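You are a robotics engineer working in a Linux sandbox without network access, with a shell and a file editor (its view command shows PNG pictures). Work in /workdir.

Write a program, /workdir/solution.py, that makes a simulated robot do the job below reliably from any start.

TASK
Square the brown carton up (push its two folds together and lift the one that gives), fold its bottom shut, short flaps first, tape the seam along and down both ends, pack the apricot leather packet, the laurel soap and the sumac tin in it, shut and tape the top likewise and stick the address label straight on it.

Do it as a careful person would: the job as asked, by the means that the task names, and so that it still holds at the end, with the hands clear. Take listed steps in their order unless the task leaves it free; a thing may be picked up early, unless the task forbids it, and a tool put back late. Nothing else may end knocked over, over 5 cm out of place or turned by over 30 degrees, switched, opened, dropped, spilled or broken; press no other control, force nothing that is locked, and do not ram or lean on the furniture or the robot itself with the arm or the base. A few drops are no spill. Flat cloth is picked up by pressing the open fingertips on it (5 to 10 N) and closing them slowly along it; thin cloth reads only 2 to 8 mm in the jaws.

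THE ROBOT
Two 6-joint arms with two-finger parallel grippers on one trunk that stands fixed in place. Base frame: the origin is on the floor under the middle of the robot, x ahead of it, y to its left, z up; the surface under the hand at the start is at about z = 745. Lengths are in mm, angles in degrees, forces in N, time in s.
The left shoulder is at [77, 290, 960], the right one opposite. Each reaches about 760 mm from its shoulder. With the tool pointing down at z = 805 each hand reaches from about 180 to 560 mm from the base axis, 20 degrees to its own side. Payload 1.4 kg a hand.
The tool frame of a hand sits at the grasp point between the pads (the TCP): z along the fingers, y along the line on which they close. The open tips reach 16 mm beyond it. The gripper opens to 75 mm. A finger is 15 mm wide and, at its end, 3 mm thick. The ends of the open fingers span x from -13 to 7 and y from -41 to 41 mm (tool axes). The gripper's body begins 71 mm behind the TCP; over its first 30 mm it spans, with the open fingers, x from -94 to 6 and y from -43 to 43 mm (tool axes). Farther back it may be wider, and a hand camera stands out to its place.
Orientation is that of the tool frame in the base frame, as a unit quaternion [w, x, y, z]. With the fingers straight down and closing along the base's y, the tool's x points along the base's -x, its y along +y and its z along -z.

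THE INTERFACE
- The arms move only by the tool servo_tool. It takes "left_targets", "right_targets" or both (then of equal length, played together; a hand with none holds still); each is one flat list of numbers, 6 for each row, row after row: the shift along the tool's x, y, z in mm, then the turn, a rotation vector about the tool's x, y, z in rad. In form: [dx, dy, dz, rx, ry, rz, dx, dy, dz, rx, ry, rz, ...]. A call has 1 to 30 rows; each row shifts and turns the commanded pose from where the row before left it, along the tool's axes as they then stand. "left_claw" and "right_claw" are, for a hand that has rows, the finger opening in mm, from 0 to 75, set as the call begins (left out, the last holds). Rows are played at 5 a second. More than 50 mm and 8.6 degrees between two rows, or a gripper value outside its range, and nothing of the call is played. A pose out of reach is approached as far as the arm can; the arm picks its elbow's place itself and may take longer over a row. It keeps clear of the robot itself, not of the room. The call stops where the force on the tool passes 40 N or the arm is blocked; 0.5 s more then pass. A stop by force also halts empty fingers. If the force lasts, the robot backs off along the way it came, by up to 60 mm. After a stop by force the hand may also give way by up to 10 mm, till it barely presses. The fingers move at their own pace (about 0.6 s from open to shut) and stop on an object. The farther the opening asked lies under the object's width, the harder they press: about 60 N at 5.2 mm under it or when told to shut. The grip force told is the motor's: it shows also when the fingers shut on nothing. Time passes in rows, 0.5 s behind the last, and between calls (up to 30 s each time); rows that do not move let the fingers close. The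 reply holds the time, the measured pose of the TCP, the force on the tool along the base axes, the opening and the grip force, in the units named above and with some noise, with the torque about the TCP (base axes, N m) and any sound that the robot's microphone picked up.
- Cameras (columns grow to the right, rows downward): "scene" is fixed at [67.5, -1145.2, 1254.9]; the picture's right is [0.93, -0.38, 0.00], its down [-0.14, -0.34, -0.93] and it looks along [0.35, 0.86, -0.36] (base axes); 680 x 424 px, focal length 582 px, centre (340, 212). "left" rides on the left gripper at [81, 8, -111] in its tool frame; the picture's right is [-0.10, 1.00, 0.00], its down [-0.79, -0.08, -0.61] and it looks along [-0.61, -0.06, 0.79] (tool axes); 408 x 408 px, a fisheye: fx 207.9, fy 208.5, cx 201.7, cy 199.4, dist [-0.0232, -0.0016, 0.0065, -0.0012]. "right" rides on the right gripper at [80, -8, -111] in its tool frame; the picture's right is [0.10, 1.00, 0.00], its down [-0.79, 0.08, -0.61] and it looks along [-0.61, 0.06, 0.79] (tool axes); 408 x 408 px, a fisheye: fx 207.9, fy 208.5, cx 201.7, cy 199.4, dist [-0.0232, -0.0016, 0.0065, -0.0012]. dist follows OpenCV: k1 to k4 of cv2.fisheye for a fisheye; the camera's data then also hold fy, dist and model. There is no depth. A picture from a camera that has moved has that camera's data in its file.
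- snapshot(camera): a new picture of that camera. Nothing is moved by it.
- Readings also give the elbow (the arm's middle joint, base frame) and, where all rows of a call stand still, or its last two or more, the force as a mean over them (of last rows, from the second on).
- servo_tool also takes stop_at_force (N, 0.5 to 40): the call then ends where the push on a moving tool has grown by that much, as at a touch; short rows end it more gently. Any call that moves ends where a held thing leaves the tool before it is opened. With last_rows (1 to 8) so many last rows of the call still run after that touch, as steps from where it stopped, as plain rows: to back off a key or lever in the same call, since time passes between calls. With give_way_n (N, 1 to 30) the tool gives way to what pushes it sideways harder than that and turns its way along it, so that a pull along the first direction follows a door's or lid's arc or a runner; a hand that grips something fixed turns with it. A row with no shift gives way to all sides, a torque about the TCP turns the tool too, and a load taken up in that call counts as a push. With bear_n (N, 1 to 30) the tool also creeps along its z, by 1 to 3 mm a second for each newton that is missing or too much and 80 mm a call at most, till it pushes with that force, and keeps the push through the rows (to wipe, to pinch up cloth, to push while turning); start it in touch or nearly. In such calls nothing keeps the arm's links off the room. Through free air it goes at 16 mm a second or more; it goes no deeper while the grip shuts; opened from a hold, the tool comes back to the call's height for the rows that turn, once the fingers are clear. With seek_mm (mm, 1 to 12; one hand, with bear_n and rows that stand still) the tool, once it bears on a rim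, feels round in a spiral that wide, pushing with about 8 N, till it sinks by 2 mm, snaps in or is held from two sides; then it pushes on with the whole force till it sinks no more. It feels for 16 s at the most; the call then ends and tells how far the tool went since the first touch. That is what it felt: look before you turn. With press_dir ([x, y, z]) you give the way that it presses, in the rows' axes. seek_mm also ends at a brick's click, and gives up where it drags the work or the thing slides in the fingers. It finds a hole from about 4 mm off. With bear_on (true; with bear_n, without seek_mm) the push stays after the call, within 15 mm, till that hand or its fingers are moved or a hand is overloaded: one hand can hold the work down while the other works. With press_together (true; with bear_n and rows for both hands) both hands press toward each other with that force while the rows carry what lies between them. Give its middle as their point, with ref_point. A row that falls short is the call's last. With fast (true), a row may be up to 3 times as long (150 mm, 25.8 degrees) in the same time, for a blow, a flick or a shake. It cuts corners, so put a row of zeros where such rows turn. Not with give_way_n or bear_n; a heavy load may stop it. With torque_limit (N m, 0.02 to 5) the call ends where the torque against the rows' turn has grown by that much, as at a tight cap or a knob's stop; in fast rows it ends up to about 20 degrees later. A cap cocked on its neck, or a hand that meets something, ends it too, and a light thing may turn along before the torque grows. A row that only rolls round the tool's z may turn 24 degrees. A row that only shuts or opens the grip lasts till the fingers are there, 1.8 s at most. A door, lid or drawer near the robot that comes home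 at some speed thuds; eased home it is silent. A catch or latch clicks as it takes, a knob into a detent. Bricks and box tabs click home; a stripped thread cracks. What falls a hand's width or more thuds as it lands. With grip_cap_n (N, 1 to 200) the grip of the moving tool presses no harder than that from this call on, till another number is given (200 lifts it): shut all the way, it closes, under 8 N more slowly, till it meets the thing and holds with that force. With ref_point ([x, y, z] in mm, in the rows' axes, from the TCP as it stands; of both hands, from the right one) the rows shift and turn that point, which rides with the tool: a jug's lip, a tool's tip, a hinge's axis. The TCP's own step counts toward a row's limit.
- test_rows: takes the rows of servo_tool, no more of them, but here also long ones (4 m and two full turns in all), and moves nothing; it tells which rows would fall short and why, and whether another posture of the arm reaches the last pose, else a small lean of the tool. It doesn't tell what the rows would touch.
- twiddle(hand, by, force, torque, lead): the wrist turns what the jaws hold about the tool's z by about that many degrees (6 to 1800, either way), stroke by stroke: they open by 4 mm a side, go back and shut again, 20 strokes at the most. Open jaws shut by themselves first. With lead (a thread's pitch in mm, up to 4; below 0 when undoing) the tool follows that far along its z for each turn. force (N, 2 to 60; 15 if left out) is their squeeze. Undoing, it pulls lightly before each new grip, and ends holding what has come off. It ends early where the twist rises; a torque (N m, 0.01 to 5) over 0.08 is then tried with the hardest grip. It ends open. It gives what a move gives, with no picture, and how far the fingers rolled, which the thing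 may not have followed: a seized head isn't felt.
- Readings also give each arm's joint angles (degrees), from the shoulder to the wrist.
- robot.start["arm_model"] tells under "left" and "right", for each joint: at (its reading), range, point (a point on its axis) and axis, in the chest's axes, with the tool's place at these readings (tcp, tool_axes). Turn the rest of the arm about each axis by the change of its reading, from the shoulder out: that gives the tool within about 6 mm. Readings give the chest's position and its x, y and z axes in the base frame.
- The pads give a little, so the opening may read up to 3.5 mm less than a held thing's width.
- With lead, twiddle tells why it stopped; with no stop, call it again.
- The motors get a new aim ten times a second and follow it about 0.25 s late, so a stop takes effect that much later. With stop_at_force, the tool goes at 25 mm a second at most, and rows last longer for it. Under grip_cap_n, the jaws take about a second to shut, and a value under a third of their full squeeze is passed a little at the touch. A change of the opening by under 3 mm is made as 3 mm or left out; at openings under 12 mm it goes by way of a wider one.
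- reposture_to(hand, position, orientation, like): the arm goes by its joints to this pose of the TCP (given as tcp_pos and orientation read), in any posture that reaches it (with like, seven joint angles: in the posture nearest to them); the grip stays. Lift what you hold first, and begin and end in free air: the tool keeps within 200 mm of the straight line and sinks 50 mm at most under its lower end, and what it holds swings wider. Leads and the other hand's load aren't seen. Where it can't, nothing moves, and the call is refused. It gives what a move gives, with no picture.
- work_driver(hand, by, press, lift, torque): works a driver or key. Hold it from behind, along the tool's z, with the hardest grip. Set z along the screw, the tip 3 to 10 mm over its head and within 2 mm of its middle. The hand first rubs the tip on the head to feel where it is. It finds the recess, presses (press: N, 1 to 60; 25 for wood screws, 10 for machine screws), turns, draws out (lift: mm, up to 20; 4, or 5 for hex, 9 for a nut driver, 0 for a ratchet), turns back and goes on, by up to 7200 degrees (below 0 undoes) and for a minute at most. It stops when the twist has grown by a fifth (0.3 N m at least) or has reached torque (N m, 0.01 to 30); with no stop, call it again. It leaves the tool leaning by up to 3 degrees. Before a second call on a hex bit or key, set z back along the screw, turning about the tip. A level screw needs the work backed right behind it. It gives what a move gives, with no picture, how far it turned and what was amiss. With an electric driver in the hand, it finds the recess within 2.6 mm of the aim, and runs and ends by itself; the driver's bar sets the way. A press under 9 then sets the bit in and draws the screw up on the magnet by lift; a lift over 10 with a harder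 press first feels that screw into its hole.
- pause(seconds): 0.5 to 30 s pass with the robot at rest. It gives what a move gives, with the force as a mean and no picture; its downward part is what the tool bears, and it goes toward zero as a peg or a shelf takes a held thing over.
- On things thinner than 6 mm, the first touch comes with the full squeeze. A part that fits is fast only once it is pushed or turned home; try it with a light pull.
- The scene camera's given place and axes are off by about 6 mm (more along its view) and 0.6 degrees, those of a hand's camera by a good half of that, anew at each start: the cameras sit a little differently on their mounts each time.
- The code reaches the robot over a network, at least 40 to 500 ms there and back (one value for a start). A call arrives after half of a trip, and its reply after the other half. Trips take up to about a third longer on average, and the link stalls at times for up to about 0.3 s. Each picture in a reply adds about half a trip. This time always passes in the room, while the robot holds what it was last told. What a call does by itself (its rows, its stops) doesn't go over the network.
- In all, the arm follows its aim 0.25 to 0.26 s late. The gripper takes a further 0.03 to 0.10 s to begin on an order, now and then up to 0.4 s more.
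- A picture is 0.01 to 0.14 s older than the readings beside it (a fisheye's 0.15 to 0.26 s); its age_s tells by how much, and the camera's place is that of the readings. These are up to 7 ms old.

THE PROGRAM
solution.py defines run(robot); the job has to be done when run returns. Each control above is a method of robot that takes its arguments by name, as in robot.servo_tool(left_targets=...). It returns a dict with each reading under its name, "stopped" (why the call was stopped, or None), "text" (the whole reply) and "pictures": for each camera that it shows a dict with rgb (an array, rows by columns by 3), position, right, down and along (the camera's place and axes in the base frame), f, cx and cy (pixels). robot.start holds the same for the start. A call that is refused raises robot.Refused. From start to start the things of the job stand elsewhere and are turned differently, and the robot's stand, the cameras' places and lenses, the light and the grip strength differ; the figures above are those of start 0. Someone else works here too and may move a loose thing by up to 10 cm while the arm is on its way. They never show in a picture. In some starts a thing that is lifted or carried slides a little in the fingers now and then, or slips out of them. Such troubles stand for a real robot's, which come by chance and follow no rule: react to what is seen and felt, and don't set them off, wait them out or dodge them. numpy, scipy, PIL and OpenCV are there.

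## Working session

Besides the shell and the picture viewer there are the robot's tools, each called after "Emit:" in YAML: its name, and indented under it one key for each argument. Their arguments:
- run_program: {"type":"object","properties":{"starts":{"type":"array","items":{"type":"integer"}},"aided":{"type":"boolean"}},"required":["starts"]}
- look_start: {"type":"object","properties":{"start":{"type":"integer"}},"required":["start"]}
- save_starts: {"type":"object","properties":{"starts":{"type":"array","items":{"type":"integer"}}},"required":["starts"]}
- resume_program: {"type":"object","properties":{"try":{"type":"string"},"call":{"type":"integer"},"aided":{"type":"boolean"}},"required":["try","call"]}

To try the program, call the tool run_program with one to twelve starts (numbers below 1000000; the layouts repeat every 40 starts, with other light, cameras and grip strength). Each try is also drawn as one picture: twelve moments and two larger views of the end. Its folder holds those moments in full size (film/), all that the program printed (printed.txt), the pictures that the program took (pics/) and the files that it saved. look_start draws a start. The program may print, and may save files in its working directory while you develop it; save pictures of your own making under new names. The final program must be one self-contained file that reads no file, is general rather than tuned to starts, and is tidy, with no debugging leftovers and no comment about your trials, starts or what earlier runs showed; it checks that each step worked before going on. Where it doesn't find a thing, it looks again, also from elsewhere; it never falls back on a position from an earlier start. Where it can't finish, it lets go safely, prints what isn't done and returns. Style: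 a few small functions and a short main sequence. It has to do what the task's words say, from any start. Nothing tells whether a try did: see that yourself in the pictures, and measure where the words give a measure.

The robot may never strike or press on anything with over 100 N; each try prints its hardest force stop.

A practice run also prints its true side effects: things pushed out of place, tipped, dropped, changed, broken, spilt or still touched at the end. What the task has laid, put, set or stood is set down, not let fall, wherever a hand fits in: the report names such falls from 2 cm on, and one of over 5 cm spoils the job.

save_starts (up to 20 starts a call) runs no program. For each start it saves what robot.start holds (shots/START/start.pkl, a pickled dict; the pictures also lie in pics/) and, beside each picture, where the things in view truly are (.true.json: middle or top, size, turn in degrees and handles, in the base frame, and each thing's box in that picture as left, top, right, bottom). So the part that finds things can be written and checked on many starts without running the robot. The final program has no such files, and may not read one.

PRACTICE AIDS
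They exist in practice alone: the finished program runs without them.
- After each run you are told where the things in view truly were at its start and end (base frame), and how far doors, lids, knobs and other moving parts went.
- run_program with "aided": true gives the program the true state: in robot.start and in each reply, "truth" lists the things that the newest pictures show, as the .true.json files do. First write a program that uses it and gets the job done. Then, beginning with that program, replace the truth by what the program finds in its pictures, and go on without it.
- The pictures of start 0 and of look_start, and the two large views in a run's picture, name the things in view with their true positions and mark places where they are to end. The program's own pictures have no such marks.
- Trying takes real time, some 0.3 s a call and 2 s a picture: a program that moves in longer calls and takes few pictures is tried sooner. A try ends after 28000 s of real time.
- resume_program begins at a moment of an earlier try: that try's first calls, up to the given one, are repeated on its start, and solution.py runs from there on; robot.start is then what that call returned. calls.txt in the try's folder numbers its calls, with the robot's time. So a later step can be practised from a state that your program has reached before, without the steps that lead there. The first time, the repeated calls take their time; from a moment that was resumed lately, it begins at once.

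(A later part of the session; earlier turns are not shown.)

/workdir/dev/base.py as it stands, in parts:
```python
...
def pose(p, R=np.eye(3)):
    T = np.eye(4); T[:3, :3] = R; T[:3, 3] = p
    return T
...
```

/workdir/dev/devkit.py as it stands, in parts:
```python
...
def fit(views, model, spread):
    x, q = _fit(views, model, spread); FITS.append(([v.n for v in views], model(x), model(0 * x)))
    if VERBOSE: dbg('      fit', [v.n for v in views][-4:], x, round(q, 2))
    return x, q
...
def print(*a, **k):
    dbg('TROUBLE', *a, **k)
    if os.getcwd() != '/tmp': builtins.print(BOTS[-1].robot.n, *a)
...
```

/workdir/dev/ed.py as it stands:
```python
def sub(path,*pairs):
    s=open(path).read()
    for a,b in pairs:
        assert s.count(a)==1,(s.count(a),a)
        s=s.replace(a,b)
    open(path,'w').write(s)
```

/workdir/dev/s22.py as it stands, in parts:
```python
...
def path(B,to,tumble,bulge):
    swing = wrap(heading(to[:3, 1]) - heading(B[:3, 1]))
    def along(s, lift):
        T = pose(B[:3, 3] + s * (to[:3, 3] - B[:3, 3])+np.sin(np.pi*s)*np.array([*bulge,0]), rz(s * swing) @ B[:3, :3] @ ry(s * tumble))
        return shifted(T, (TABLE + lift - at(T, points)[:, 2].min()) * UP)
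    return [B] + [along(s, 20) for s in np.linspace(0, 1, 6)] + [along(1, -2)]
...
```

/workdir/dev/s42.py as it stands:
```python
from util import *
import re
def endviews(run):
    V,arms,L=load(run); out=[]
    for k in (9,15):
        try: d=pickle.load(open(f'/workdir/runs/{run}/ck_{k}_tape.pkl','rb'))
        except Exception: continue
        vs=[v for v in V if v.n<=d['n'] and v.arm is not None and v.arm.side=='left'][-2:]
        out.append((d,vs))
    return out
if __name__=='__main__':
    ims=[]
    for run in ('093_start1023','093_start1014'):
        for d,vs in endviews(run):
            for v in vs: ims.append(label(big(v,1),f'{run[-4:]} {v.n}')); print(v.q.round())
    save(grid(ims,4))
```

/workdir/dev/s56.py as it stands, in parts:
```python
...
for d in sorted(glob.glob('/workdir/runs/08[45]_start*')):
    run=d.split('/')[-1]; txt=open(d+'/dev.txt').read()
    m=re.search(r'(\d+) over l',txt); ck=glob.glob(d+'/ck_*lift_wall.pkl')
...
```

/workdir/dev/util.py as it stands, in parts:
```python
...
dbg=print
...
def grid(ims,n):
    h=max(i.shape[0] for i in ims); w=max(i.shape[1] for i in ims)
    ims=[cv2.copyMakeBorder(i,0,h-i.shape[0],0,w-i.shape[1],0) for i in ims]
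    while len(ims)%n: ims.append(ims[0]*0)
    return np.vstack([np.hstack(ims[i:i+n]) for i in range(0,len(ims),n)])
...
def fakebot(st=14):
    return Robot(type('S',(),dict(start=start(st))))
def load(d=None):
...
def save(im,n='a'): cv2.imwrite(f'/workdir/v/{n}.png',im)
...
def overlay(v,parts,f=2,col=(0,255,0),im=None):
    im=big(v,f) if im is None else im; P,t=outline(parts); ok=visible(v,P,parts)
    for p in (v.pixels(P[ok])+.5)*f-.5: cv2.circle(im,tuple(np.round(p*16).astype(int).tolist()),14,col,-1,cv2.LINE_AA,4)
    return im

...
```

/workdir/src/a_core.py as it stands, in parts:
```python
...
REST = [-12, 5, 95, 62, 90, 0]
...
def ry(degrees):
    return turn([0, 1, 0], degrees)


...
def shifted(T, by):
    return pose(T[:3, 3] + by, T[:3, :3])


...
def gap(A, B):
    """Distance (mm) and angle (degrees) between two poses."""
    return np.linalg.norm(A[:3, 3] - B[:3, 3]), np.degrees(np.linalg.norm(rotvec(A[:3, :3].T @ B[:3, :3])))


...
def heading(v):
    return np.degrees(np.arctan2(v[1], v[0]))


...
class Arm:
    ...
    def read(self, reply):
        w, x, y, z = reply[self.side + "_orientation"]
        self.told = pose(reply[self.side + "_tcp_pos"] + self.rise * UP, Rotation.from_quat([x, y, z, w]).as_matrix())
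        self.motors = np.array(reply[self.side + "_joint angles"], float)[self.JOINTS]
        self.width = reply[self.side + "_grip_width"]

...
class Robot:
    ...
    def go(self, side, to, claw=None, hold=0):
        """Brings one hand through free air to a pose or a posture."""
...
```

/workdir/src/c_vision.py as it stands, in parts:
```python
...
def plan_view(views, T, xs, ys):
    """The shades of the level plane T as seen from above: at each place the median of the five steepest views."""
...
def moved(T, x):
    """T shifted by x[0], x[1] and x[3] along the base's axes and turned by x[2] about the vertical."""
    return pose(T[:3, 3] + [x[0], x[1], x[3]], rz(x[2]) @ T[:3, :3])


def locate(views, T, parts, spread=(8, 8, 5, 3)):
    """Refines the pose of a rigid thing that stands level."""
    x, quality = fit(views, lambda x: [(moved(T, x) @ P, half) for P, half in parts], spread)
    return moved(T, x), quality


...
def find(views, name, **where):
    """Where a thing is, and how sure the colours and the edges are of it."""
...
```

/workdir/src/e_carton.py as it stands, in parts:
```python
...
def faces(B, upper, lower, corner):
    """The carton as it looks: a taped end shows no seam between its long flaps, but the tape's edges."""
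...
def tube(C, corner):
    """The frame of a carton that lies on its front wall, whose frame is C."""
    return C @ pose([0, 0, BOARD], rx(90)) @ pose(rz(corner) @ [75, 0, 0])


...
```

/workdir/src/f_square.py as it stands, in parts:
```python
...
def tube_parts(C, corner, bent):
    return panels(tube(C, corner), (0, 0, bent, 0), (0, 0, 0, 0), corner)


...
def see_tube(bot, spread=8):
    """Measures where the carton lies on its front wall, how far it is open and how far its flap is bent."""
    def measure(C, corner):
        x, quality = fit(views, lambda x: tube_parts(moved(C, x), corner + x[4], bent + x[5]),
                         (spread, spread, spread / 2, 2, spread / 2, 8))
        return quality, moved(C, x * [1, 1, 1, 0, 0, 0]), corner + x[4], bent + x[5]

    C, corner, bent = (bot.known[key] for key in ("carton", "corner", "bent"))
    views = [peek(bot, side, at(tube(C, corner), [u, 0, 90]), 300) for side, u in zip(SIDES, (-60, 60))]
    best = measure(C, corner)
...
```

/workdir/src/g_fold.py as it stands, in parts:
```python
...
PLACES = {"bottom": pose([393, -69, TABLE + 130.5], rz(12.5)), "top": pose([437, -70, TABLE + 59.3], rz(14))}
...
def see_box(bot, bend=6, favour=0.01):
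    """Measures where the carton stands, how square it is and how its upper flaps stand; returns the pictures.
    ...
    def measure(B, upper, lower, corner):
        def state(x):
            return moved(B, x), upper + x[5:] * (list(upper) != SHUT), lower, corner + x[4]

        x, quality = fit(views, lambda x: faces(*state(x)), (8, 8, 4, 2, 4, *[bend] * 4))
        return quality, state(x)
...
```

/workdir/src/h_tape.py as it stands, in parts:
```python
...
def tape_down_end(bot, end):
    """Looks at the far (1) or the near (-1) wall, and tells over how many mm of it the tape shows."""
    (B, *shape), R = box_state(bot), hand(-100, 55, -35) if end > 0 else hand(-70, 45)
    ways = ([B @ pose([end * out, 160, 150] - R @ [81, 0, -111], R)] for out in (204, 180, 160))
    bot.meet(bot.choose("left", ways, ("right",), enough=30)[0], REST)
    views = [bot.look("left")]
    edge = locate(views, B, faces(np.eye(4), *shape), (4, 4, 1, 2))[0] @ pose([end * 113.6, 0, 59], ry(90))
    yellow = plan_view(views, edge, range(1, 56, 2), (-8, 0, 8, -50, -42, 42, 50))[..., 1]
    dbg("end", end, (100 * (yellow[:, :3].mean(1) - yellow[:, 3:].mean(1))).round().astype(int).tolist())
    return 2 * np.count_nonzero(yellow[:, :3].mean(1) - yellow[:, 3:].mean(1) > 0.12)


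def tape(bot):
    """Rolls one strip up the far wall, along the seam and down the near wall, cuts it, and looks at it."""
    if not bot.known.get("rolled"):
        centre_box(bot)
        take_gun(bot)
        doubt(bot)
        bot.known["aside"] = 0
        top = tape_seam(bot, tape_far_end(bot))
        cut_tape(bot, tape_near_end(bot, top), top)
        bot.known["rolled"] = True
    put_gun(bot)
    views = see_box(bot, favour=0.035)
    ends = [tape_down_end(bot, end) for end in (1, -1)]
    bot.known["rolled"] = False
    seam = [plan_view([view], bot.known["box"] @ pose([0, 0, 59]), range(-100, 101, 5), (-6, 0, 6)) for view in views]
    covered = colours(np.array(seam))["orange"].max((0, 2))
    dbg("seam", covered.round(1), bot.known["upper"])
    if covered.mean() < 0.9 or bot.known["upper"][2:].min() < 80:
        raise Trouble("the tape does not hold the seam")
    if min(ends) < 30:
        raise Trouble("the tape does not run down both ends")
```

View /workdir/v/a.png

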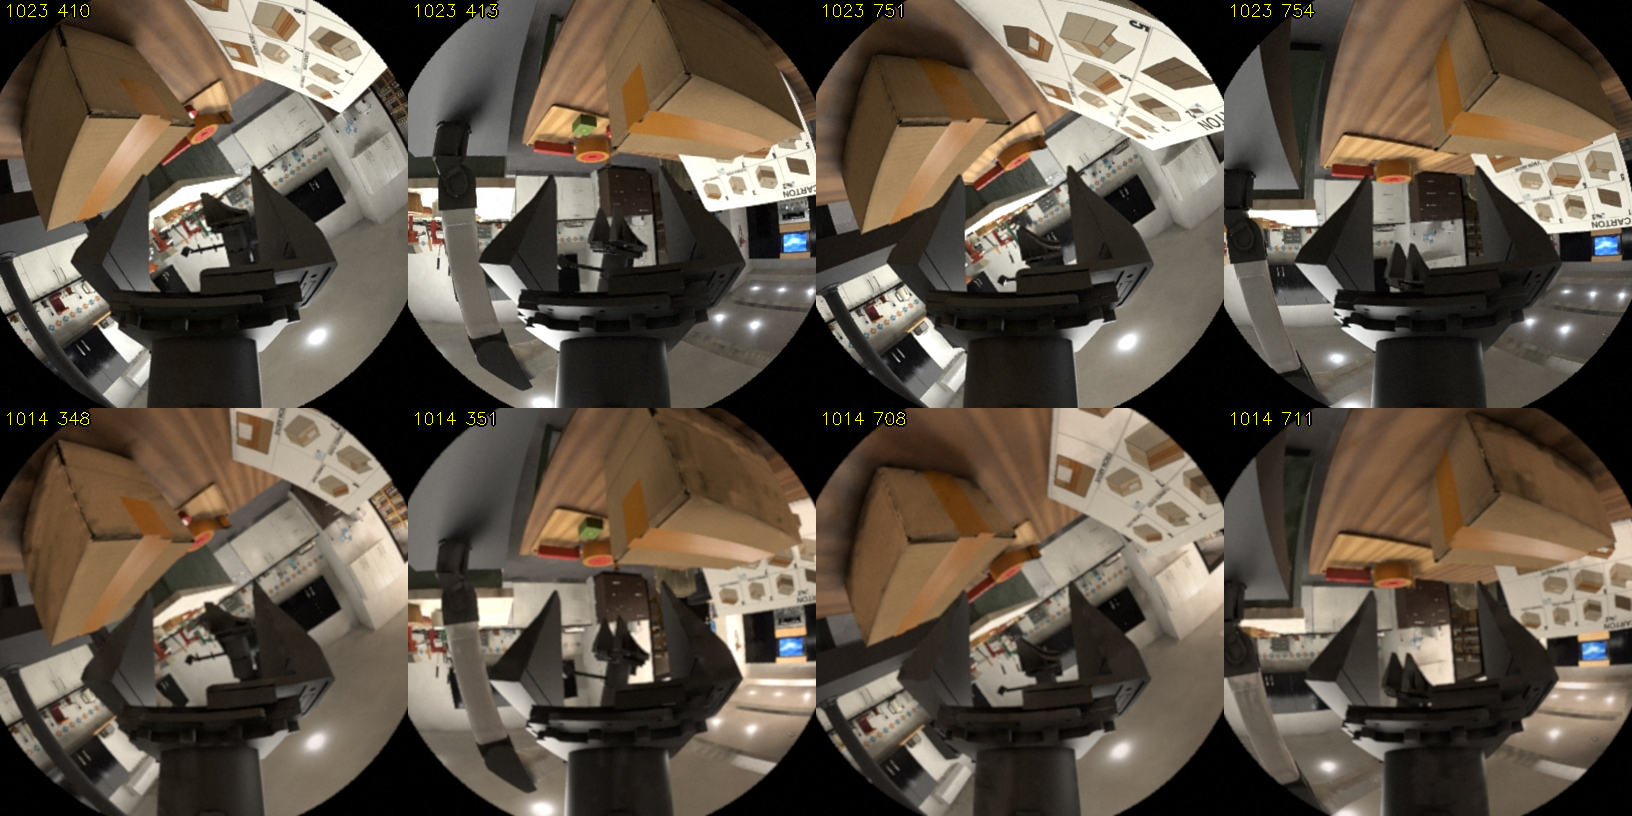

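```bash
cd /workdir/dev && cat > s43.py <<'E'
from s42 import *
np.set_printoptions(precision=2)
for p in sorted(glob.glob('/workdir/runs/093_*')):
    run=p.split('/')[-1]
    for d,vs in endviews(run):
        k=d['known'];B=k['box'];shape=k['upper'],k['lower'],k['corner']
        for end,v in zip((1,-1),vs):
            edge=locate([v],B,faces(np.eye(4),*shape),(4,4,1,2))[0]@pose([end*113.6,0,59],ry(90))
            S=plan_view([v],edge,range(1,110,2),(-8,0,8,-50,-42,42,50))
            D=S[:,:3].mean(1)-S[:,3:].mean(1)
            n=np.linalg.norm(D,axis=1); w=D[:,0]+D[:,1]
            print(run[-4:],end,'tape',np.median(D[6:26],0),'min w',w[6:26].min().round(2),'len',2*(w[:28]>.12).sum(),2*(w[:28]>.15).sum(), 'bare',np.median(D[40:52],0) if k['lower'][0]<45 else '', w[40:52].max().round(2) if k['lower'][0]<45 else '')
E
python3 s43.py
```

```text
1012 1 tape [ 0.22  0.55 -0.27] min w 0.62 len 56 56 bare [0.   0.   0.02] 0.01
1012 -1 tape [ 0.22  0.65 -0.28] min w 0.85 len 56 56 bare [-0.    0.    0.02] 0.0
1012 1 tape [ 0.22  0.56 -0.34] min w 0.7 len 56 56 bare  
1012 -1 tape [ 0.22  0.57 -0.2 ] min w 0.76 len 56 56 bare  
1013 1 tape [ 0.19  0.41 -0.3 ] min w 0.55 len 56 56 bare [ 0.    0.   -0.06] 0.01
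1013 -1 tape [ 0.23  0.66 -0.28] min w 0.86 len 56 56 bare [-0.    0.    0.01] 0.03
1013 1 tape [ 0.19  0.43 -0.36] min w 0.49 len 56 56 bare  
1013 -1 tape [ 0.21  0.53 -0.19] min w 0.72 len 56 56 bare  
1014 1 tape [ 0.21  0.51 -0.26] min w 0.64 len 56 56 bare [-0.    0.    0.02] 0.01
1014 -1 tape [ 0.22  0.61 -0.24] min w 0.78 len 56 56 bare [-0.    0.    0.02] 0.01
1014 1 tape [ 0.2   0.54 -0.35] min w 0.65 len 56 56 bare  
1014 -1 tape [ 0.22  0.55 -0.2 ] min w 0.73 len 56 56 bare  
1015 1 tape [ 0.19  0.42 -0.2 ] min w 0.51 len 56 56 bare [0. 0. 0.] 0.02
1015 -1 tape [ 0.23  0.6  -0.26] min w 0.77 len 56 56 bare [0. 0. 0.] 0.01
1015 1 tape [ 0.22  0.56 -0.27] min w 0.69 len 56 56 bare  
1015 -1 tape [ 0.22  0.54 -0.2 ] min w 0.74 len 56 56 bare  
1016 1 tape [ 0.2   0.44 -0.22] min w 0.6 len 56 56 bare [0.   0.   0.02] 0.01
1016 -1 tape [ 0.22  0.62 -0.25] min w 0.8 len 56 56 bare [-0.    0.    0.01] 0.01
1016 1 tape [ 0.22  0.59 -0.3 ] min w 0.76 len 56 56 bare  
1016 -1 tape [ 0.22  0.55 -0.19] min w 0.74 len 56 56 bare  
1020 1 tape [ 0.22  0.59 -0.29] min w 0.77 len 56 56 bare [ 0.01 -0.01 -0.01] 0.01
1020 -1 tape [ 0.22  0.63 -0.26] min w 0.8 len 56 56 bare [-0.    0.    0.03] 0.03
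1020 1 tape [ 0.22  0.58 -0.35] min w 0.68 len 56 54 bare  
1020 -1 tape [ 0.22  0.54 -0.19] min w 0.69 len 56 56 bare  
1022 1 tape [ 0.22  0.52 -0.34] min w 0.69 len 56 56 bare [ 0.    0.   -0.02] 0.03
1022 -1 tape [ 0.22  0.61 -0.25] min w 0.79 len 56 56 bare [-0.    0.    0.01] 0.01
1023 1 tape [ 0.13  0.12 -0.02] min w 0.2 len 54 54 bare [0. 0. 0.] 0.02
1023 -1 tape [ 0.22  0.63 -0.26] min w 0.83 len 56 56 bare [-0.   -0.    0.01] 0.0
1023 1 tape [ 0.15  0.18 -0.03] min w 0.32 len 52 52 bare  
1023 -1 tape [ 0.21  0.54 -0.16] min w 0.74 len 56 56 bare  
1024 1 tape [ 0.21  0.48 -0.23] min w 0.63 len 56 54 bare [ 0.   -0.01  0.02] 0.01
1024 -1 tape [ 0.23  0.58 -0.25] min w 0.79 len 56 56 bare [0.   0.   0.02] 0.03
1024 1 tape [ 0.21  0.51 -0.23] min w 0.63 len 54 54 bare  
1024 -1 tape [ 0.22  0.52 -0.18] min w 0.69 len 56 56 bare  
1035 1 tape [ 0.22  0.55 -0.3 ] min w 0.75 len 54 54 bare [ 0.   -0.   -0.01] 0.01
1035 -1 tape [ 0.22  0.64 -0.26] min w 0.84 len 56 56 bare [-0.    0.    0.03] 0.01
1035 1 tape [ 0.22  0.59 -0.28] min w 0.77 len 56 54 bare  
1035 -1 tape [ 0.22  0.6  -0.22] min w 0.79 len 56 56 bare  
1039 1 tape [ 0.19  0.35 -0.18] min w 0.44 len 56 54 bare [-0.    0.    0.03] 0.01
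1039 -1 tape [ 0.22  0.58 -0.24] min w 0.77 len 56 56 bare [-0.    0.    0.02] 0.01
1039 1 tape [ 0.19  0.4  -0.18] min w 0.47 len 54 54 bare  
1039 -1 tape [ 0.21  0.53 -0.17] min w 0.73 len 56 56 bare  
```

```bash
cd /workdir/dev && cat > s43.py <<'E'
from util import *
import re
for p in sorted(glob.glob('/workdir/runs/09[013]_*')+glob.glob('/workdir/runs/089_*')):
    if not os.path.exists(p+'/dev.txt'): continue
    t=open(p+'/dev.txt').read()
    i=t.find('checkpoint 5_push')
    tr=re.findall(r' L(-?\d+)\b',t[i:])
    cs=[]
    for k in range(5,16):
        f=glob.glob(f'{p}/ck_{k}_*.pkl')
        if f: cs.append(int(round(pickle.load(open(f[0],'rb'))['known']['corner'])))
    print(p[-13:],' '.join(tr),'|',*cs)
E
python3 s43.py; sed -n 1,80p ../runs/093_start1017/dev.txt | cut -c1-170
```

```text
/089_start159 92 89 88 87 88 87 88 | 92 89 87 87 86 90 92 92 92 93 93
/089_start181 92 89 87 88 92 | 91 89 87 92 92 90 88 88 87
/089_start235 92 89 88 87 88 | 92 89 88 88 87 90 92 92 92 92 92
s/089_start65 92 89 88 87 88 87 88 | 91 89 88 87 86 90 92 92 92 92 94
s/089_start68 92 89 88 87 88 87 | 91 89 88 87 87 91 92 92 93 92 92
s/089_start69 92 89 88 87 88 87 | 92 89 88 88 88 91 92 92 92 92 92
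s/089_start70 92 89 88 87 90 87 88 87 88 | 92 88 87 87 85 89 92 93 93 92 95
s/089_start72 92 89 88 87 88 87 88 | 91 88 88 86 86 90 92 92 92 92 90
s/089_start74 92 89 88 87 88 87 88 87 | 92 89 88 88 86 90 92 93 93 92 92
s/089_start76 92 89 88 87 89 87 88 | 91 89 87 87 87 91 92 92 92 92 92
s/089_start83 92 89 88 87 88 | 91 89 87 88 87 90 92 91 92 92
s/089_start87 92 89 88 87 88 87 88 | 90 90 87 87 86 91 92 92 93 93 92
/090_start105 92 89 88 87 88 87 88 | 91 89 88 87 88 90 92 92 93 93 93
/090_start113 92 89 88 87 89 87 88 | 92 89 88 87 87 90 92 93 92 92 93
/090_start120 92 88 87 88 | 92 88 87 88 87 90 92 92 92 92 93
/090_start121 92 89 88 87 | 92 89 87 87 87 91 92 92 92 92 93
/090_start128 92 90 88 87 89 87 | 91 89 87 87 87 90 92 92 92 92
/090_start132 92 89 87 88 | 92 88 87 88 87 90 92 92 92 92 91
/090_start169 92 88 87 86 87 88 87 88 | 100 98 87 87 86 91 92 92 92 92 93
/090_start171 92 89 88 87 88 87 88 | 92 89 87 88 87 91 92 92 93 93 92
/090_start186 92 89 88 87 88 87 | 92 89 87 88 88 90 92 93 92 92 93
/090_start197 92 89 87 88 87 | 92 90 88 87 87 90 92 92 92 92 91
/090_start221 92 89 87 88 87 | 92 89 87 87 87 91 92 92 92 92 92
s/090_start86 92 89 88 87 88 87 88 87 88 | 91 89 87 87 86 90 92 92 92 92 93
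/091_start118 92 89 87 89 87 88 | 92 88 87 88 85 94 92 93 92 92 90
/091_start130 92 89 87 89 87 | 91 90 88 88 88 90 92 91 93 93 93
/091_start168 92 90 88 87 88 89 | 92 89 88 88 88 91 91 91 91 91 91
/091_start261 92 89 88 87 88 87 88 | 91 88 87 87 87 91 92 92 92 92 92
s/091_start42 92 89 87 88 87 88 87 88 | 91 89 88 88 87 93 92 91 92 92 90
s/091_start44 92 89 88 87 88 87 88 | 91 89 88 87 88 91 92 92 93 92 92
s/091_start45 92 90 88 87 88 87 88 | 92 90 88 87 87 91 92 92 92 92 93
s/091_start56 92 89 88 87 89 87 88 | 92 89 88 88 86 95 92 93 92 92 94
s/091_start58 92 89 87 88 87 | 91 88 87 87 87 90 92 92 92 92 90
s/091_start59 92 89 88 87 88 87 | 92 88 88 88 88 90 92 92 92 93 90
s/091_start67 92 89 88 87 89 87 88 87 88 | 92 89 88 87 88 91 92 92 93 92 92
s/091_start93 92 89 87 88 87 88 | 91 89 88 88 87 90 93 92 92 92 92
093_start1012 92 89 88 87 88 87 | 92 90 88 88 88 90 93 93 92 91 90
093_start1013 92 89 88 87 88 87 88 | 92 89 88 87 86 90 92 92 92 92 93
093_start1014 92 89 88 87 88 87 88 87 88 | 91 89 88 87 88 91 92 92 93 92 93
093_start1015 92 89 88 87 88 87 88 | 92 89 87 87 85 90 92 92 92 92 92
093_start1016 92 89 88 87 88 87 88 87 88 | 90 88 87 87 86 90 92 92 92 92 90
093_start1017 92 89 | 105 109 123 123 123 123
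093_start1020 92 89 87 88 87 88 | 92 89 87 87 85 91 92 93 92 92 92
093_start1022 92 89 88 87 88 87 88 | 92 89 87 87 87 93 93 93 92 92
093_start1023 92 89 88 87 88 87 88 | 92 89 88 87 86 90 92 92 92 92 92
093_start1024 92 89 87 88 87 88 87 88 | 92 89 87 87 87 90 92 92 92 92 92
093_start1035 92 89 88 87 89 87 88 | 92 89 88 88 87 90 92 92 92 92 92
093_start1039 92 89 88 87 88 87 | 92 89 87 87 87 91 92 92 92 92 92
{'carton': [1.2, 0.45], 'soap': [1.16, 0.61], 'tin': [1.06, 0.48], 'packet': [1.19, 0.53], 'label': [1.02, 0.51], 'gun': [1.44, 0.55]}
edge -608 212
checkpoint 0_survey at call 36
36  l [379.  87. 950.] e[0. 0. 0.] a0 P[-0.   0.   0.4] w75 r [ 458. -146.  975.] e[0. 0. 0.] a0 P[-0.1  0.   0.6] w75
      soap[ 357 -364  766]y-89t0 B178 Bb0 Bt0 C[458  -9 747]y-114t0 Fb0 Ft0 L2 Lb0 R2 Rb-0 Rt-0 acket[475 269 760]y-79t0 c tin[ 457 -367  763]y-93t0 label[611 296 825]y-7
roomy [458.8   2.4] -82.0 20 now -178
checkpoint 1_make_room at call 42
42  l [ 380.  368. 1003.] e[ 0. -0.  2.] a1 P[-0.1  0.1 -0.6] w0 r [ 381. -369. 1001.] e[ 1. -1. -0.] a1 P[-0.6  0.4  1.4] w0
     e gun[ 415 -495  779]y-3t0 eeder[643 302 787]y-79t0
gun [ 461.6 -475.4  746.1] -2.0 1.39 0.58
checkpoint 2_rack_gun at call 48
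48  l [ 380.  368. 1004.] e[0. 0. 2.] a1 P[ 0.   0.2 -0.7] w0 r [ 442. -471.  882.] e[ 2. -1. -0.] a0 P[-0.3  0.   0. ] w50
flat [458.4   1.1] -113.0 1.17 0.5
roomy [458.5   2.2] -82.0 20 now -184
flat [444.7   1.6] -79.0 1.14 0.49
tilt 44 z 0.5189600081345134 width 5.5
86 bent l [466. -46. 772.] e[ 6. -1.  4.] a2 P[ -0.3  -0.  -19.8] w50 r [ 381. -131.  827.] e[ 7. -2.  1.] a4 P[1.4 0.3 3.7] w3
     Bb-58 C[451  -7 747]y-78t0 Ft1 Lt-1
checkpoint 3_hook_flap at call 89
89  l [462. -45. 805.] e[ 2. -0. -4.] a1 P[-0.2  0.   0. ] w50 r [ 325. -143.  827.] e[1. 0. 1.] a0 P[-1.2 -0.7  1.1] w20
     Bb-27 C[445  -5 747]y-77t0
100 lifted l [383.  95. 778.] e[ 1. -1.  2.] a0 P[ 1.4 -6.  -7. ] w0 r [365. -91. 901.] e[-0. -1.  1.] a3 P[-1.4  1.7  3.6] w3
     B136 Bb-41 C[447  -5 748]y-78t1 L44 R44
checkpoint 4_lift_wall at call 107
107  l [330.   2. 935.] e[ 1. -1.  1.] a0 P[ 0.  -0.  -0.7] w0 r [ 384. -147.  938.] e[-0.  1. -2.] a0 P[ 0.1 -0.3  1.6] w30
     B165 Bb-27 C[446  -6 747]y-77t0 L15 R15 Rt1
floor 0.6047938077318307
125 over l [409. 138. 949.] e[ 1. -1. -0.] a0 P[-0.  -0.1 -0.4] w0 r [ 481. -136.  850.] e[ -1. -18.  19.] a5 P[ 1.8  2.7 -9.8] w0
     B45 C[ 475 -109  747]y-76t0 L135 R135
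checkpoint 5_push_folds at call 131
131  l [348. -27. 996.] e[ 1.  0. -1.] a0 P[-0.1 -0.1 -0.3] w0 r [ 363. -192.  996.] e[-1.  1. -0.] a0 P[-0.1 -0.1  0.7] w0
     B88 L92 Lt-0 R92
box [0.356, 0.302, 0.359, 0.3]
checkpoint 6_stand_up at call 152
152  l [ 327.   13. 1100.] e[ 1.  0. -4.] a1 P[-0.3  0.   0.9] w40 r [ 304. -124. 1102.] e[ 0.  1. -3.] a0 P[-0.5 -0.9  1.4] w0
     B91 Bb-28 Bt-1 C[ 415 -151  876]y11t90 L89 R89
centre [349.9  75.4 875. ] 12.804668673687404 [20, -61, 20, 20, -63]
TROUBLE fold_short: the left flap is not between the fingers
['fold_short', 'centre_box', 'hold_flap']
159 trouble l [296. 162. 976.] e[ 0.  1. -2.] a1 P[-0.2  0.   0.3] w0 r [ 380. -367.  999.] e[-0.  1. -3.] a0 P[-0.3 -0.1  1.6] w0
box [0.358, 0.404]
centre [438.6 -50.1 876.5] 12.278669414179136 [20, -94, 20, 20, -102]
box [0.339, 0.379]
TROUBLE fold_short: the near flap is not between the fingers
['fold_short', 'hold_flap']
199 trouble l [166.  37. 978.] e[ 1. -1. -3.] a0 P[-0.6  0.7  0.8] w0 r [ 380. -367.  999.] e[-0.  2. -2.] a0 P[-0.5 -0.2  1.8] w0
     Bb-24 Bt-0 C[ 369 -167  876]y11t90
box [0.357, 0.424]
TROUBLE fold_short: the near flap is not between the fingers
['fold_short', 'hold_flap']
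224 trouble l [274. -78. 990.] e[ 5. -6.  9.] a3 P[-1.   1.3 -0.1] w0 r [ 380. -368. 1000.] e[-0.  1. -2.] a0 P[-0.3 -0.   1.1] w0
     C[ 362 -168  876]y11t90 Lb-1
box [0.361, 0.401]
centre [277.2  42.3 880.2] 12.881106053506457 [20, -57, 20, 20, -52]
TROUBLE fold_short: the left flap is not between the fingers
['fold_short', 'centre_box', 'hold_flap']
247 trouble l [208. 114. 982.] e[-0.  0. -3.] a0 P[-0.7  0.6  1.3] w0 r [ 379. -367.  998.] e[-1.  1. -4.] a0 P[-0.5 -0.   2.3] w0
TROUBLE GAVE UP fold_short
checkpoint 8_put_gun at call 255
255  l [ 380.  369. 1001.] e[ 0.  1. -1.] a0 P[-0.1 -0.2  0.6] w0 r [ 379. -368.  999.] e[-1.  1. -3.] a0 P[-0.6  0.2  2.2] w0
checkpoint 9_push_carton_aside at call 255
255  l [ 380.  369. 1001.] e[ 0.  1. -1.] a0 P[-0.1 -0.2  0.6] w0 r [ 379. -368.  999.] e[-1.  1. -3.] a0 P[-0.6  0.2  2.2] w0
checkpoint 10_return_gun at call 255
255  l [ 380.  369. 1001.] e[ 0.  1. -1.] a0 P[-0.1 -0.2  0.6] w0 r [ 379. -368.  999.] e[-1.  1. -3.] a0 P[-0.6  0.2  2.2] w0
checkpoint 11_return_trays at call 255
255  l [ 380.  369. 1001.] e[ 0.  1. -1.] a0 P[-0.1 -0.2  0.6] w0 r [ 379. -368.  999.] e[-1.  1. -3.] a0 P[-0.6  0.2  2.2] w0
TROUBLE Not done: folding its bottom shut; taping its bottom; turning it over; packing it; folding its top shut; taping its top; sticking the label on
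```

```bash
cd /workdir/dev && ls ../runs/*/log.pkl | wc -l; ls ../runs/*/log.pkl | cut -d/ -f3 | cut -d_ -f1 | uniq -c | tr '\n' ' '; df -h /workdir | tail -1; cat ../src/d_survey.py; cat > s43.py <<'E'
from util import *
run='093_start1017'
V,arms,L=load(run)
d4=pickle.load(open(f'/workdir/runs/{run}/ck_4_lift_wall.pkl','rb'));d5=pickle.load(open(f'/workdir/runs/{run}/ck_5_push_folds.pkl','rb'))
vs=[v for v in V if v.arm and v.n<=d5['n']][-2:]
C0=d4['known']['carton']@pose([105,7,0]); k=d5['known']
print(C0[:3,3],heading(C0[:3,0]),k['carton'][:3,3],heading(k['carton'][:3,0]),k['corner'],k['bent'])
ims=[overlay(v,tube_parts(C0,92,d4['known']['bent']),1.5) for v in vs]+[overlay(v,tube_parts(k['carton'],k['corner'],k['bent']),1.5) for v in vs]
save(grid([i[:480] for i in ims],2))
E
python3 s43.py
```

```text
117
      1 004       2 005       1 006       1 008       1 009       1 010       1 011       1 012       1 013       1 014       1 015       1 016       1 017       1 018       1 019       1 021       1 022       1 023       1 024       1 025       1 026       1 027       1 028       1 029       1 030       1 031       1 032       1 033       1 034       1 035       1 036       1 037       1 038       1 039       1 040       1 041       1 042      12 043       1 044       1 045       1 046       1 047       1 048       1 049       1 050       1 051       1 052       1 053       1 054       1 055       1 056       1 057       1 058       1 059       1 060       1 061       1 062       1 063       1 064       1 065       1 066       1 067       1 068       1 069       1 070       1 071       1 072       1 073       1 074       1 075       1 077      12 078       3 079       5 082       2 085      12 093 /dev/vda        252G  5.5G   76G   7% /


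# ---------------------------------------------------------------- looking

ITEMS = ("packet", "soap", "tin")
SURVEY = [[0, 9, 99, 72, 90, 0], [2, 33, 68, 78, 90, 80], [10, 23, 91, 58, 125, 32], [5, 0, 112, 26, 135, 80],
          [20, -3, 117, 14, 105, 11], [-8, 12, 104, 44, 90, -20], [38, 22, 88, 58, 97, 38], [36, 14, 96, 52, 80, -55],
          [25, 8, 98, 42, 50, -80], [10, 22, 84, 73, 90, -95], [14, 3, 119, 46, 52, -12], [30, 30, 72, 66, 112, -20]]


def note(bot, name, T):
    """Remembers where a thing lies on the table and keeps the arms off it."""
    bot.known[name] = T = pose([*T[:2, 3], TABLE], T[:3, :3])
    parts = [block(P, *(2 * half[[0, 0, 1]] if len(half) == 2 else 2 * half)) for P, half in PARTS[name]]
    if name == "gun":
        parts.append(block(pose([65, -25, 34], rz(-40)), 100, 40, 52))
    bot.room[name] = [(T @ P, half) for P, half in parts]
    return T


def peek(bot, side, target, distance=270, rolls=(0, 40, -40, 80, -80)):
    """Takes a picture of a place from as steeply above as the hand can get."""
    def ways():
        inward = (0, -45, 45) if side == "left" else (0, 45, -45)
        for aside, far, tilt, roll in itertools.product(inward, (1, 1.25, 1.5), (0, 15, 30, 45), rolls):
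            R = hand(bot.arm[side].bearing(target) + aside, tilt, roll)
            yield [pose(target - R @ (far * distance * unit([-0.26, 0, 0.96]) + [81, 0, -111]), R)]

    bot.go(side, bot.choose(side, ways(), enough=30, least=15)[0], hold=2)
    return bot.look(side)


def look_round(bot, target):
    """Takes two pictures of a place with each hand."""
    views = []
    for side in SIDES:
        if bot.apart(side, bot.arm[side].q)[0] < 120:
            bot.go(other(side), REST)
        views += [peek(bot, side, target, 330, rolls) for rolls in ((70, 50), (-70, -50))]
    return views


def see(bot, side, name):
    """Finds a thing where it was last seen, or else from farther off and round about that place."""
    last, parts = bot.known[name], PARTS[name]
    aim = last[:3, 3] + [max((outline(parts)[0] @ last[0, :3]).max() - 110, 0), 0, 0]
    for far, by in ((260, (0, 0, 0)), (340, (-70, 0, 0)), (340, (0, 150, 0)), (340, (0, -150, 0))):
        try:
            views = [peek(bot, side, aim + by, far, rolls) for rolls in ((40, 20, 0), (-40, -20, 0))]
        except Trouble:
            continue
        T, score, quality = find(views, name, near=last[:2, 3], reach=(far, far))
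        if gap(last, T)[0] < 15:
            T, quality = max((T, quality), locate(views, last, parts), key=lambda pair: pair[1])
        dbg(name, T[:3, 3], heading(T[:3, 0]).round(), round(score, 2), round(quality, 2))
        if score > 0.75 and quality > 0.45:
            return note(bot, name, T)
    raise Trouble(f"the {name} is not to be seen")


def survey(bot):
    """Looks over the table from many postures, calibrates the arms on these views and finds the things."""
    views, aside = [], np.array([-6, 0, 0, 0, 0, 8]) * bot.tries
    for k in range(len(SURVEY)):
        bot.swing(left=SURVEY[k - 4] + aside, right=SURVEY[k] + aside, hold=2)
        views += [bot.look(side) for side in SIDES]
    if calibrate(list(bot.arm.values()), views) < 300:
        raise Trouble("the cameras' pictures do not agree")
    for arm in bot.arm.values():
        learn_tint(arm, views)
    found = {name: find(views, name) for name in THINGS}
    dbg({name: np.round(f[1:], 2).tolist() for name, f in found.items()})
    for name, (_, score, quality) in found.items():
        if score < 0.4 or quality < 0.38 - 0.04 * bot.tries:
            raise Trouble(f"the {name} is not to be seen")
    level = np.median([T[2, 3] for T, _, _ in found.values()])
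    for arm in bot.arm.values():
        arm.lift(TABLE - level)
    for view in views:
        view.place()
    for name, (T, _, _) in found.items():
        note(bot, name, T)
    survey_room(bot, views)


def survey_room(bot, views):
    """Notes the trays, the stand with the instructions, and from the table's corner the wall and the counter."""
    for name, (_, things, middle, _) in TRAYS.items():
        note(bot, name, locate(views, bot.known[things[0]] @ pose(middle), PARTS[name], (5, 5, 2, 3))[0])
    stand = spot(views, TABLE + 15, STAND, range(-36, 37, 6), near=(690, 0), reach=(170, 450))[1]
    bot.room["stand"] = [block(stand @ pose([0, 0, 0], ry(12)) @ pose([70, 0, 150]), 160, 440, 330)]
    xs, ys = np.arange(100, 700, 4), np.arange(-900, 1000, 4)
    wood = colours(plan_view(views, pose(TABLE * UP), xs, ys))["wood"]
    edge = bot.known["edge"] = ys[np.convolve(wood[xs > 330].mean(0), np.ones(1090 // 4), "valid").argmax()]
    front = xs[np.cumsum(0.4 - wood[:, abs(ys - edge - 220) < 200].mean(1)).argmax()]
    bot.room["wall"] = [block(pose([400, edge + 1090 + 145, 1000]), 1600, 200, 1200),
                        block(pose([front - 400, edge - 95 - 400, 870 - 400]), 800, 800, 800)]
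    dbg("edge", edge, front)
[478.5 -98.5 745. ] -76.02923623482452 [ 477.3 -100.1  745. ] -74.68689396984085 105.15092426919618 -29.017108948955805
```

View /workdir/v/a.png

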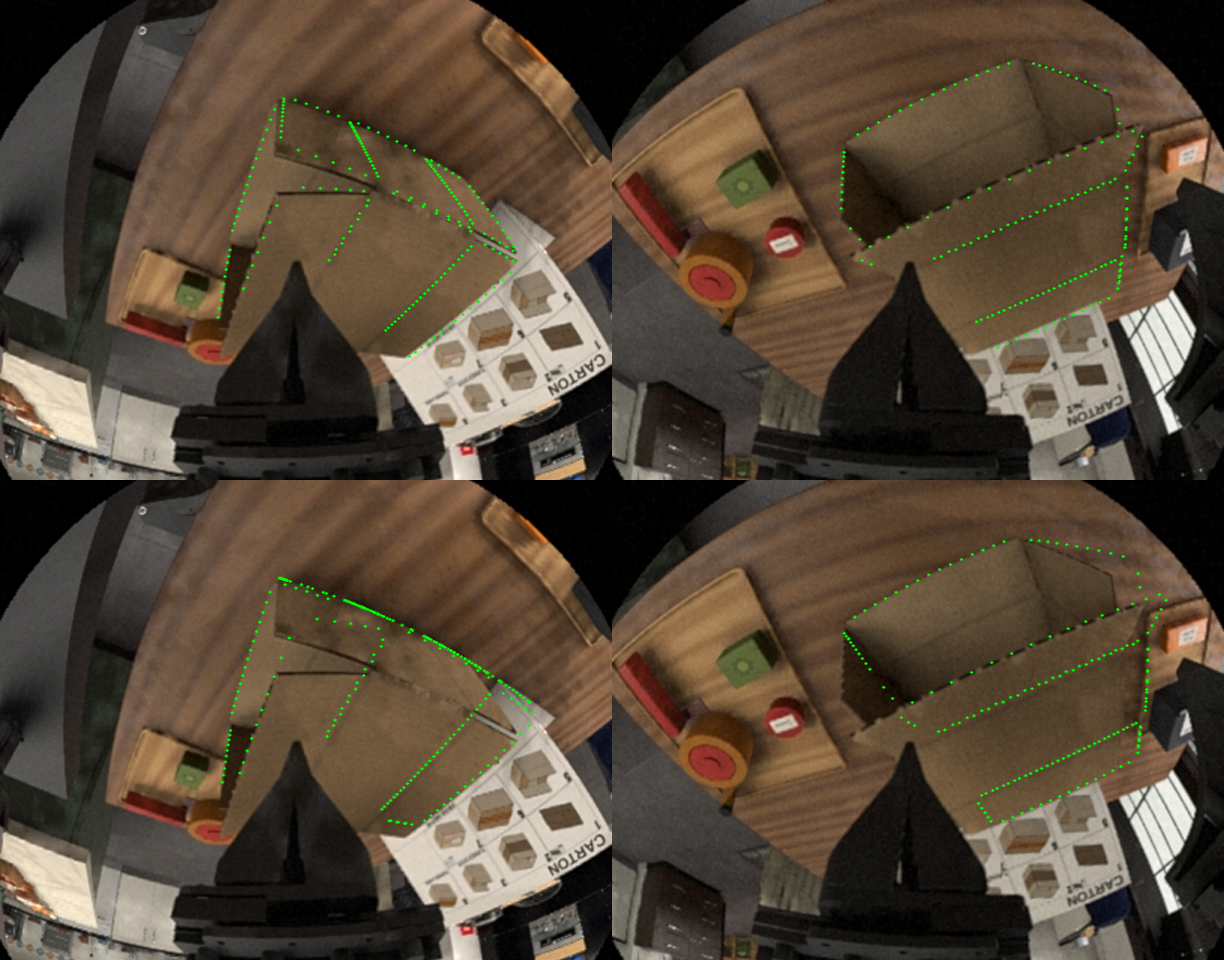

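```bash
cd /workdir/dev && cat > s43.py <<'E'
from util import *
rng=np.random.default_rng(1)
def meas(views,C,corner,bent,spread,cs,top):
    st=lambda x:(moved(C,x),min(corner+x[4],top),bent+x[5])
    x,q=fit(views,lambda x:tube_parts(*st(x)),(spread,spread,spread/2,2,cs,8)); return q,*st(x)
for p in sorted(glob.glob('/workdir/runs/093_*')):
    run=p.split('/')[-1]; V,arms,L=load(run)
    d4=pickle.load(open(f'{p}/ck_4_lift_wall.pkl','rb'));d5=pickle.load(open(f'{p}/ck_5_push_folds.pkl','rb'))
    vs=[v for v in V if v.arm and v.n<=d5['n']][-2:]
    C0=d4['known']['carton']@pose([105,7,0]); b=d4['known']['bent']
    ref=meas(vs,d5['known']['carton'],92,b,4,.5,94)
    out=[]
    P=[np.zeros(4)]+[rng.normal(0,[8,8,2,0]) for _ in range(3)]
    for cs,top in ((6,200),(6,94),(3,94)):
        r=[meas(vs,moved(C0,x),92,b,12,cs,top) for x in P]
        out.append(' '.join(f'{c:.0f}/{gap(tube(C,c),tube(ref[1],ref[2]))[0]:.0f}' for q,C,c,_ in r))
    print(run[-4:],f'{ref[0]:.2f} {gap(C0,ref[1])[0]:.0f}',' | '.join(out))
E
time python3 s43.py
```

```text
1012 0.46 4 92/0 92/0 92/0 92/0 | 92/0 92/0 92/0 92/0 | 92/0 92/0 92/0 92/0
1013 0.47 3 92/0 92/0 92/0 92/0 | 92/0 92/0 92/0 92/0 | 92/0 92/0 92/0 92/0
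1014 0.45 9 91/0 91/1 91/1 90/2 | 91/0 91/1 91/1 90/2 | 91/0 91/0 91/1 91/1
1015 0.52 4 92/0 92/0 92/0 92/0 | 92/0 92/0 92/0 92/0 | 92/0 92/0 92/0 92/0
1016 0.49 6 90/5 90/5 90/5 90/5 | 90/5 90/5 90/5 90/5 | 90/5 90/5 90/5 90/5
1017 0.46 3 105/18 105/18 92/0 105/18 | 92/0 92/0 92/0 92/0 | 92/0 92/0 92/0 92/0
1020 0.48 3 92/0 92/0 92/0 92/0 | 92/0 92/0 92/0 92/0 | 92/0 92/0 92/0 92/0
1022 0.46 4 92/0 95/5 91/0 92/0 | 92/0 91/0 91/0 92/0 | 91/0 91/0 91/0 91/0
1023 0.48 7 92/0 91/1 91/1 92/0 | 92/0 91/1 91/1 92/0 | 92/0 91/1 92/0 92/0
1024 0.48 6 92/0 91/0 91/0 92/0 | 92/0 91/0 91/0 92/0 | 92/0 91/0 92/0 92/0
1035 0.45 7 92/0 92/0 92/0 92/0 | 92/0 92/0 92/0 92/0 | 92/0 92/0 92/0 92/0
1039 0.54 3 92/0 92/0 92/0 92/0 | 92/0 92/0 92/0 92/0 | 92/0 92/0 92/0 92/0
real	1m48.230s
user	3m28.203s
sys	0m1.622s
```

```bash
cd /workdir/dev && python3 - <<'E'
from ed import sub
sub('../src/f_square.py',('''    def measure(C, corner):
        x, quality = fit(views, lambda x: tube_parts(moved(C, x), corner + x[4], bent + x[5]),
                         (spread, spread, spread / 2, 2, spread / 2, 8))
        return quality, moved(C, x * [1, 1, 1, 0, 0, 0]), corner + x[4], bent + x[5]
''','''    def measure(C, corner):
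        def state(x):
            return moved(C, x), min(corner + x[4], 94), bent + x[5]

        x, quality = fit(views, lambda x: tube_parts(*state(x)), (spread, spread, spread / 2, 2, spread / 2, 8))
        return quality, *state(x * [1, 1, 1, 0, 1, 1])
'''))
sub('../src/g_fold.py',('''lower, corner + x[4]

''','''lower, np.clip(corner + x[4], 85, 95)

'''))
sub('../src/h_tape.py',('''    yellow = plan_view(views, edge, range(1, 56, 2), (-8, 0, 8, -50, -42, 42, 50))[..., 1]
    dbg("end", end, (100 * (yellow[:, :3].mean(1) - yellow[:, 3:].mean(1))).round().astype(int).tolist())
    return 2 * np.count_nonzero(yellow[:, :3].mean(1) - yellow[:, 3:].mean(1) > 0.12)
''','''    orange = plan_view(views, edge, range(1, 56, 2), (-8, 0, 8, -50, -42, 42, 50))[..., :2].sum(-1)
    dbg("end", end, (100 * (orange[:, :3].mean(1) - orange[:, 3:].mean(1))).round().astype(int).tolist())
    return 2 * np.count_nonzero(orange[:, :3].mean(1) - orange[:, 3:].mean(1) > 0.08)
'''),('''    ends = [tape_down_end(bot, end) for end in (1, -1)]
''','''    ends = [tape_down_end(bot, end) for end in (1, -1)]
    bot.go("left", REST)
'''))
E
cat > s43.py <<'E'
from util import *
import util
rng=np.random.default_rng(1)
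util.dbg=lambda *a,**k:Q.append(a[1]); Q=[]
for p in sorted(glob.glob('/workdir/runs/093_*'))[int(sys.argv[1])::2]:
    run=p.split('/')[-1]; V,arms,L=load(run); out=[]
    for k in (6,7,8,9,10,11,13,14,15):
        f=glob.glob(f'{p}/ck_{k}_*.pkl')
        if not f or ('1017' in run and k>6) or ('1022' in run and k>12): continue
        d=pickle.load(open(f[0],'rb')); vs=[v for v in V if v.arm and v.n<=d['n']]
        vs=vs[-6:-2] if k in (9,15) else vs[-4:]
        util.look_round=lambda bot,t:vs
        g=fakebot(0); g.room=d['room']; K=d['known']
        if '1017' in run: K.update(box=shifted(PLACES['bottom'],[-5,-8,0]),corner=89,upper=np.array([0,0,-28.,0]))
        r=[]
        for j in range(2):
            g.known=dict(K,box=moved(K['box'],rng.normal(0,[8,8,3,0])),corner=K['corner']+rng.normal(0,2),maybe=[])
            see_box(g); e=gap(g.known['box'],K['box'])[0]; r.append(f"{e:.0f}"+('*' if len(Q[-1])>1 else ''))
        out.append(f"{k}:{max(Q[-1]):.2f} "+','.join(r))
    print(run[-4:],' | '.join(out),flush=True)
E
export OMP_NUM_THREADS=1 OPENBLAS_NUM_THREADS=1; (python3 s43.py 0 & python3 s43.py 1; wait)
```

```text
1013 6:0.43 0,0 | 7:0.47 0,0 | 8:0.44 3,0 | 9:0.42 2,1 | 10:0.43 0,0 | 11:0.47 0,0 | 13:0.48 0,0 | 14:0.52 0,0 | 15:0.48 0,0
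1015 6:0.44 0,0 | 7:0.48 0,0 | 8:0.46 0,0 | 9:0.44 2,1 | 10:0.46 0,0 | 11:0.46 0,0 | 13:0.52 0,0 | 14:0.56 0,0 | 15:0.49 1,2
1017 6:0.43 20,19
1012 6:0.41 1,1 | 7:0.41 0,0 | 8:0.40 1*,0 | 9:0.38 0*,0* | 10:0.39 0*,0* | 11:0.43 1,1 | 13:0.44 0,0 | 14:0.44 0,0 | 15:0.42 0,0
1022 6:0.43 0,0 | 7:0.46 0,0 | 8:0.43 0,0 | 9:0.40 0*,0* | 10:0.38 1*,6* | 11:0.48 2,3
1024 6:0.46 0,0 | 7:0.50 0,0 | 8:0.46 0,0 | 9:0.44 1,1 | 10:0.42 0,0 | 11:0.48 0,0 | 13:0.52 0,0 | 14:0.51 0,0 | 15:0.52 0,0
1039 6:0.43 0,0 | 7:0.49 0,0 | 8:0.45 0,0 | 9:0.43 2,1 | 10:0.41 0,2 | 11:0.48 0,0 | 13:0.53 1,1 | 14:0.55 0,0 | 15:0.52 0,0
1014 6:0.41 0,1 | 7:0.43 0,0 | 8:0.37 2*,2* | 9:0.37 1*,0* | 10:0.38 0*,4* | 11:0.44 0,0 | 13:0.50 0,0 | 14:0.47 0,0 | 15:0.44 0,1
1016 6:0.44 0,1 | 7:0.46 0,0 | 8:0.43 0,1 | 9:0.43 0,1 | 10:0.42 0,0 | 11:0.47 0,0 | 13:0.49 2,0 | 14:0.51 0,0 | 15:0.48 0,0
1020 6:0.43 1,1 | 7:0.47 0,0 | 8:0.45 0,0 | 9:0.42 0,0 | 10:0.43 0,0 | 11:0.47 0,0 | 13:0.49 0,0 | 14:0.51 0,0 | 15:0.48 3,2
1023 6:0.48 0,0 | 7:0.50 0,0 | 8:0.47 0,0 | 9:0.46 2,0 | 10:0.43 1,0 | 11:0.51 0,0 | 13:0.55 0,0 | 14:0.57 0,0 | 15:0.50 0,3
1035 6:0.45 0,0 | 7:0.47 0,0 | 8:0.42 0,0 | 9:0.43 1,1 | 10:0.40 0*,0* | 11:0.46 0,1 | 13:0.47 0,0 | 14:0.47 2,0 | 15:0.47 0,0
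```

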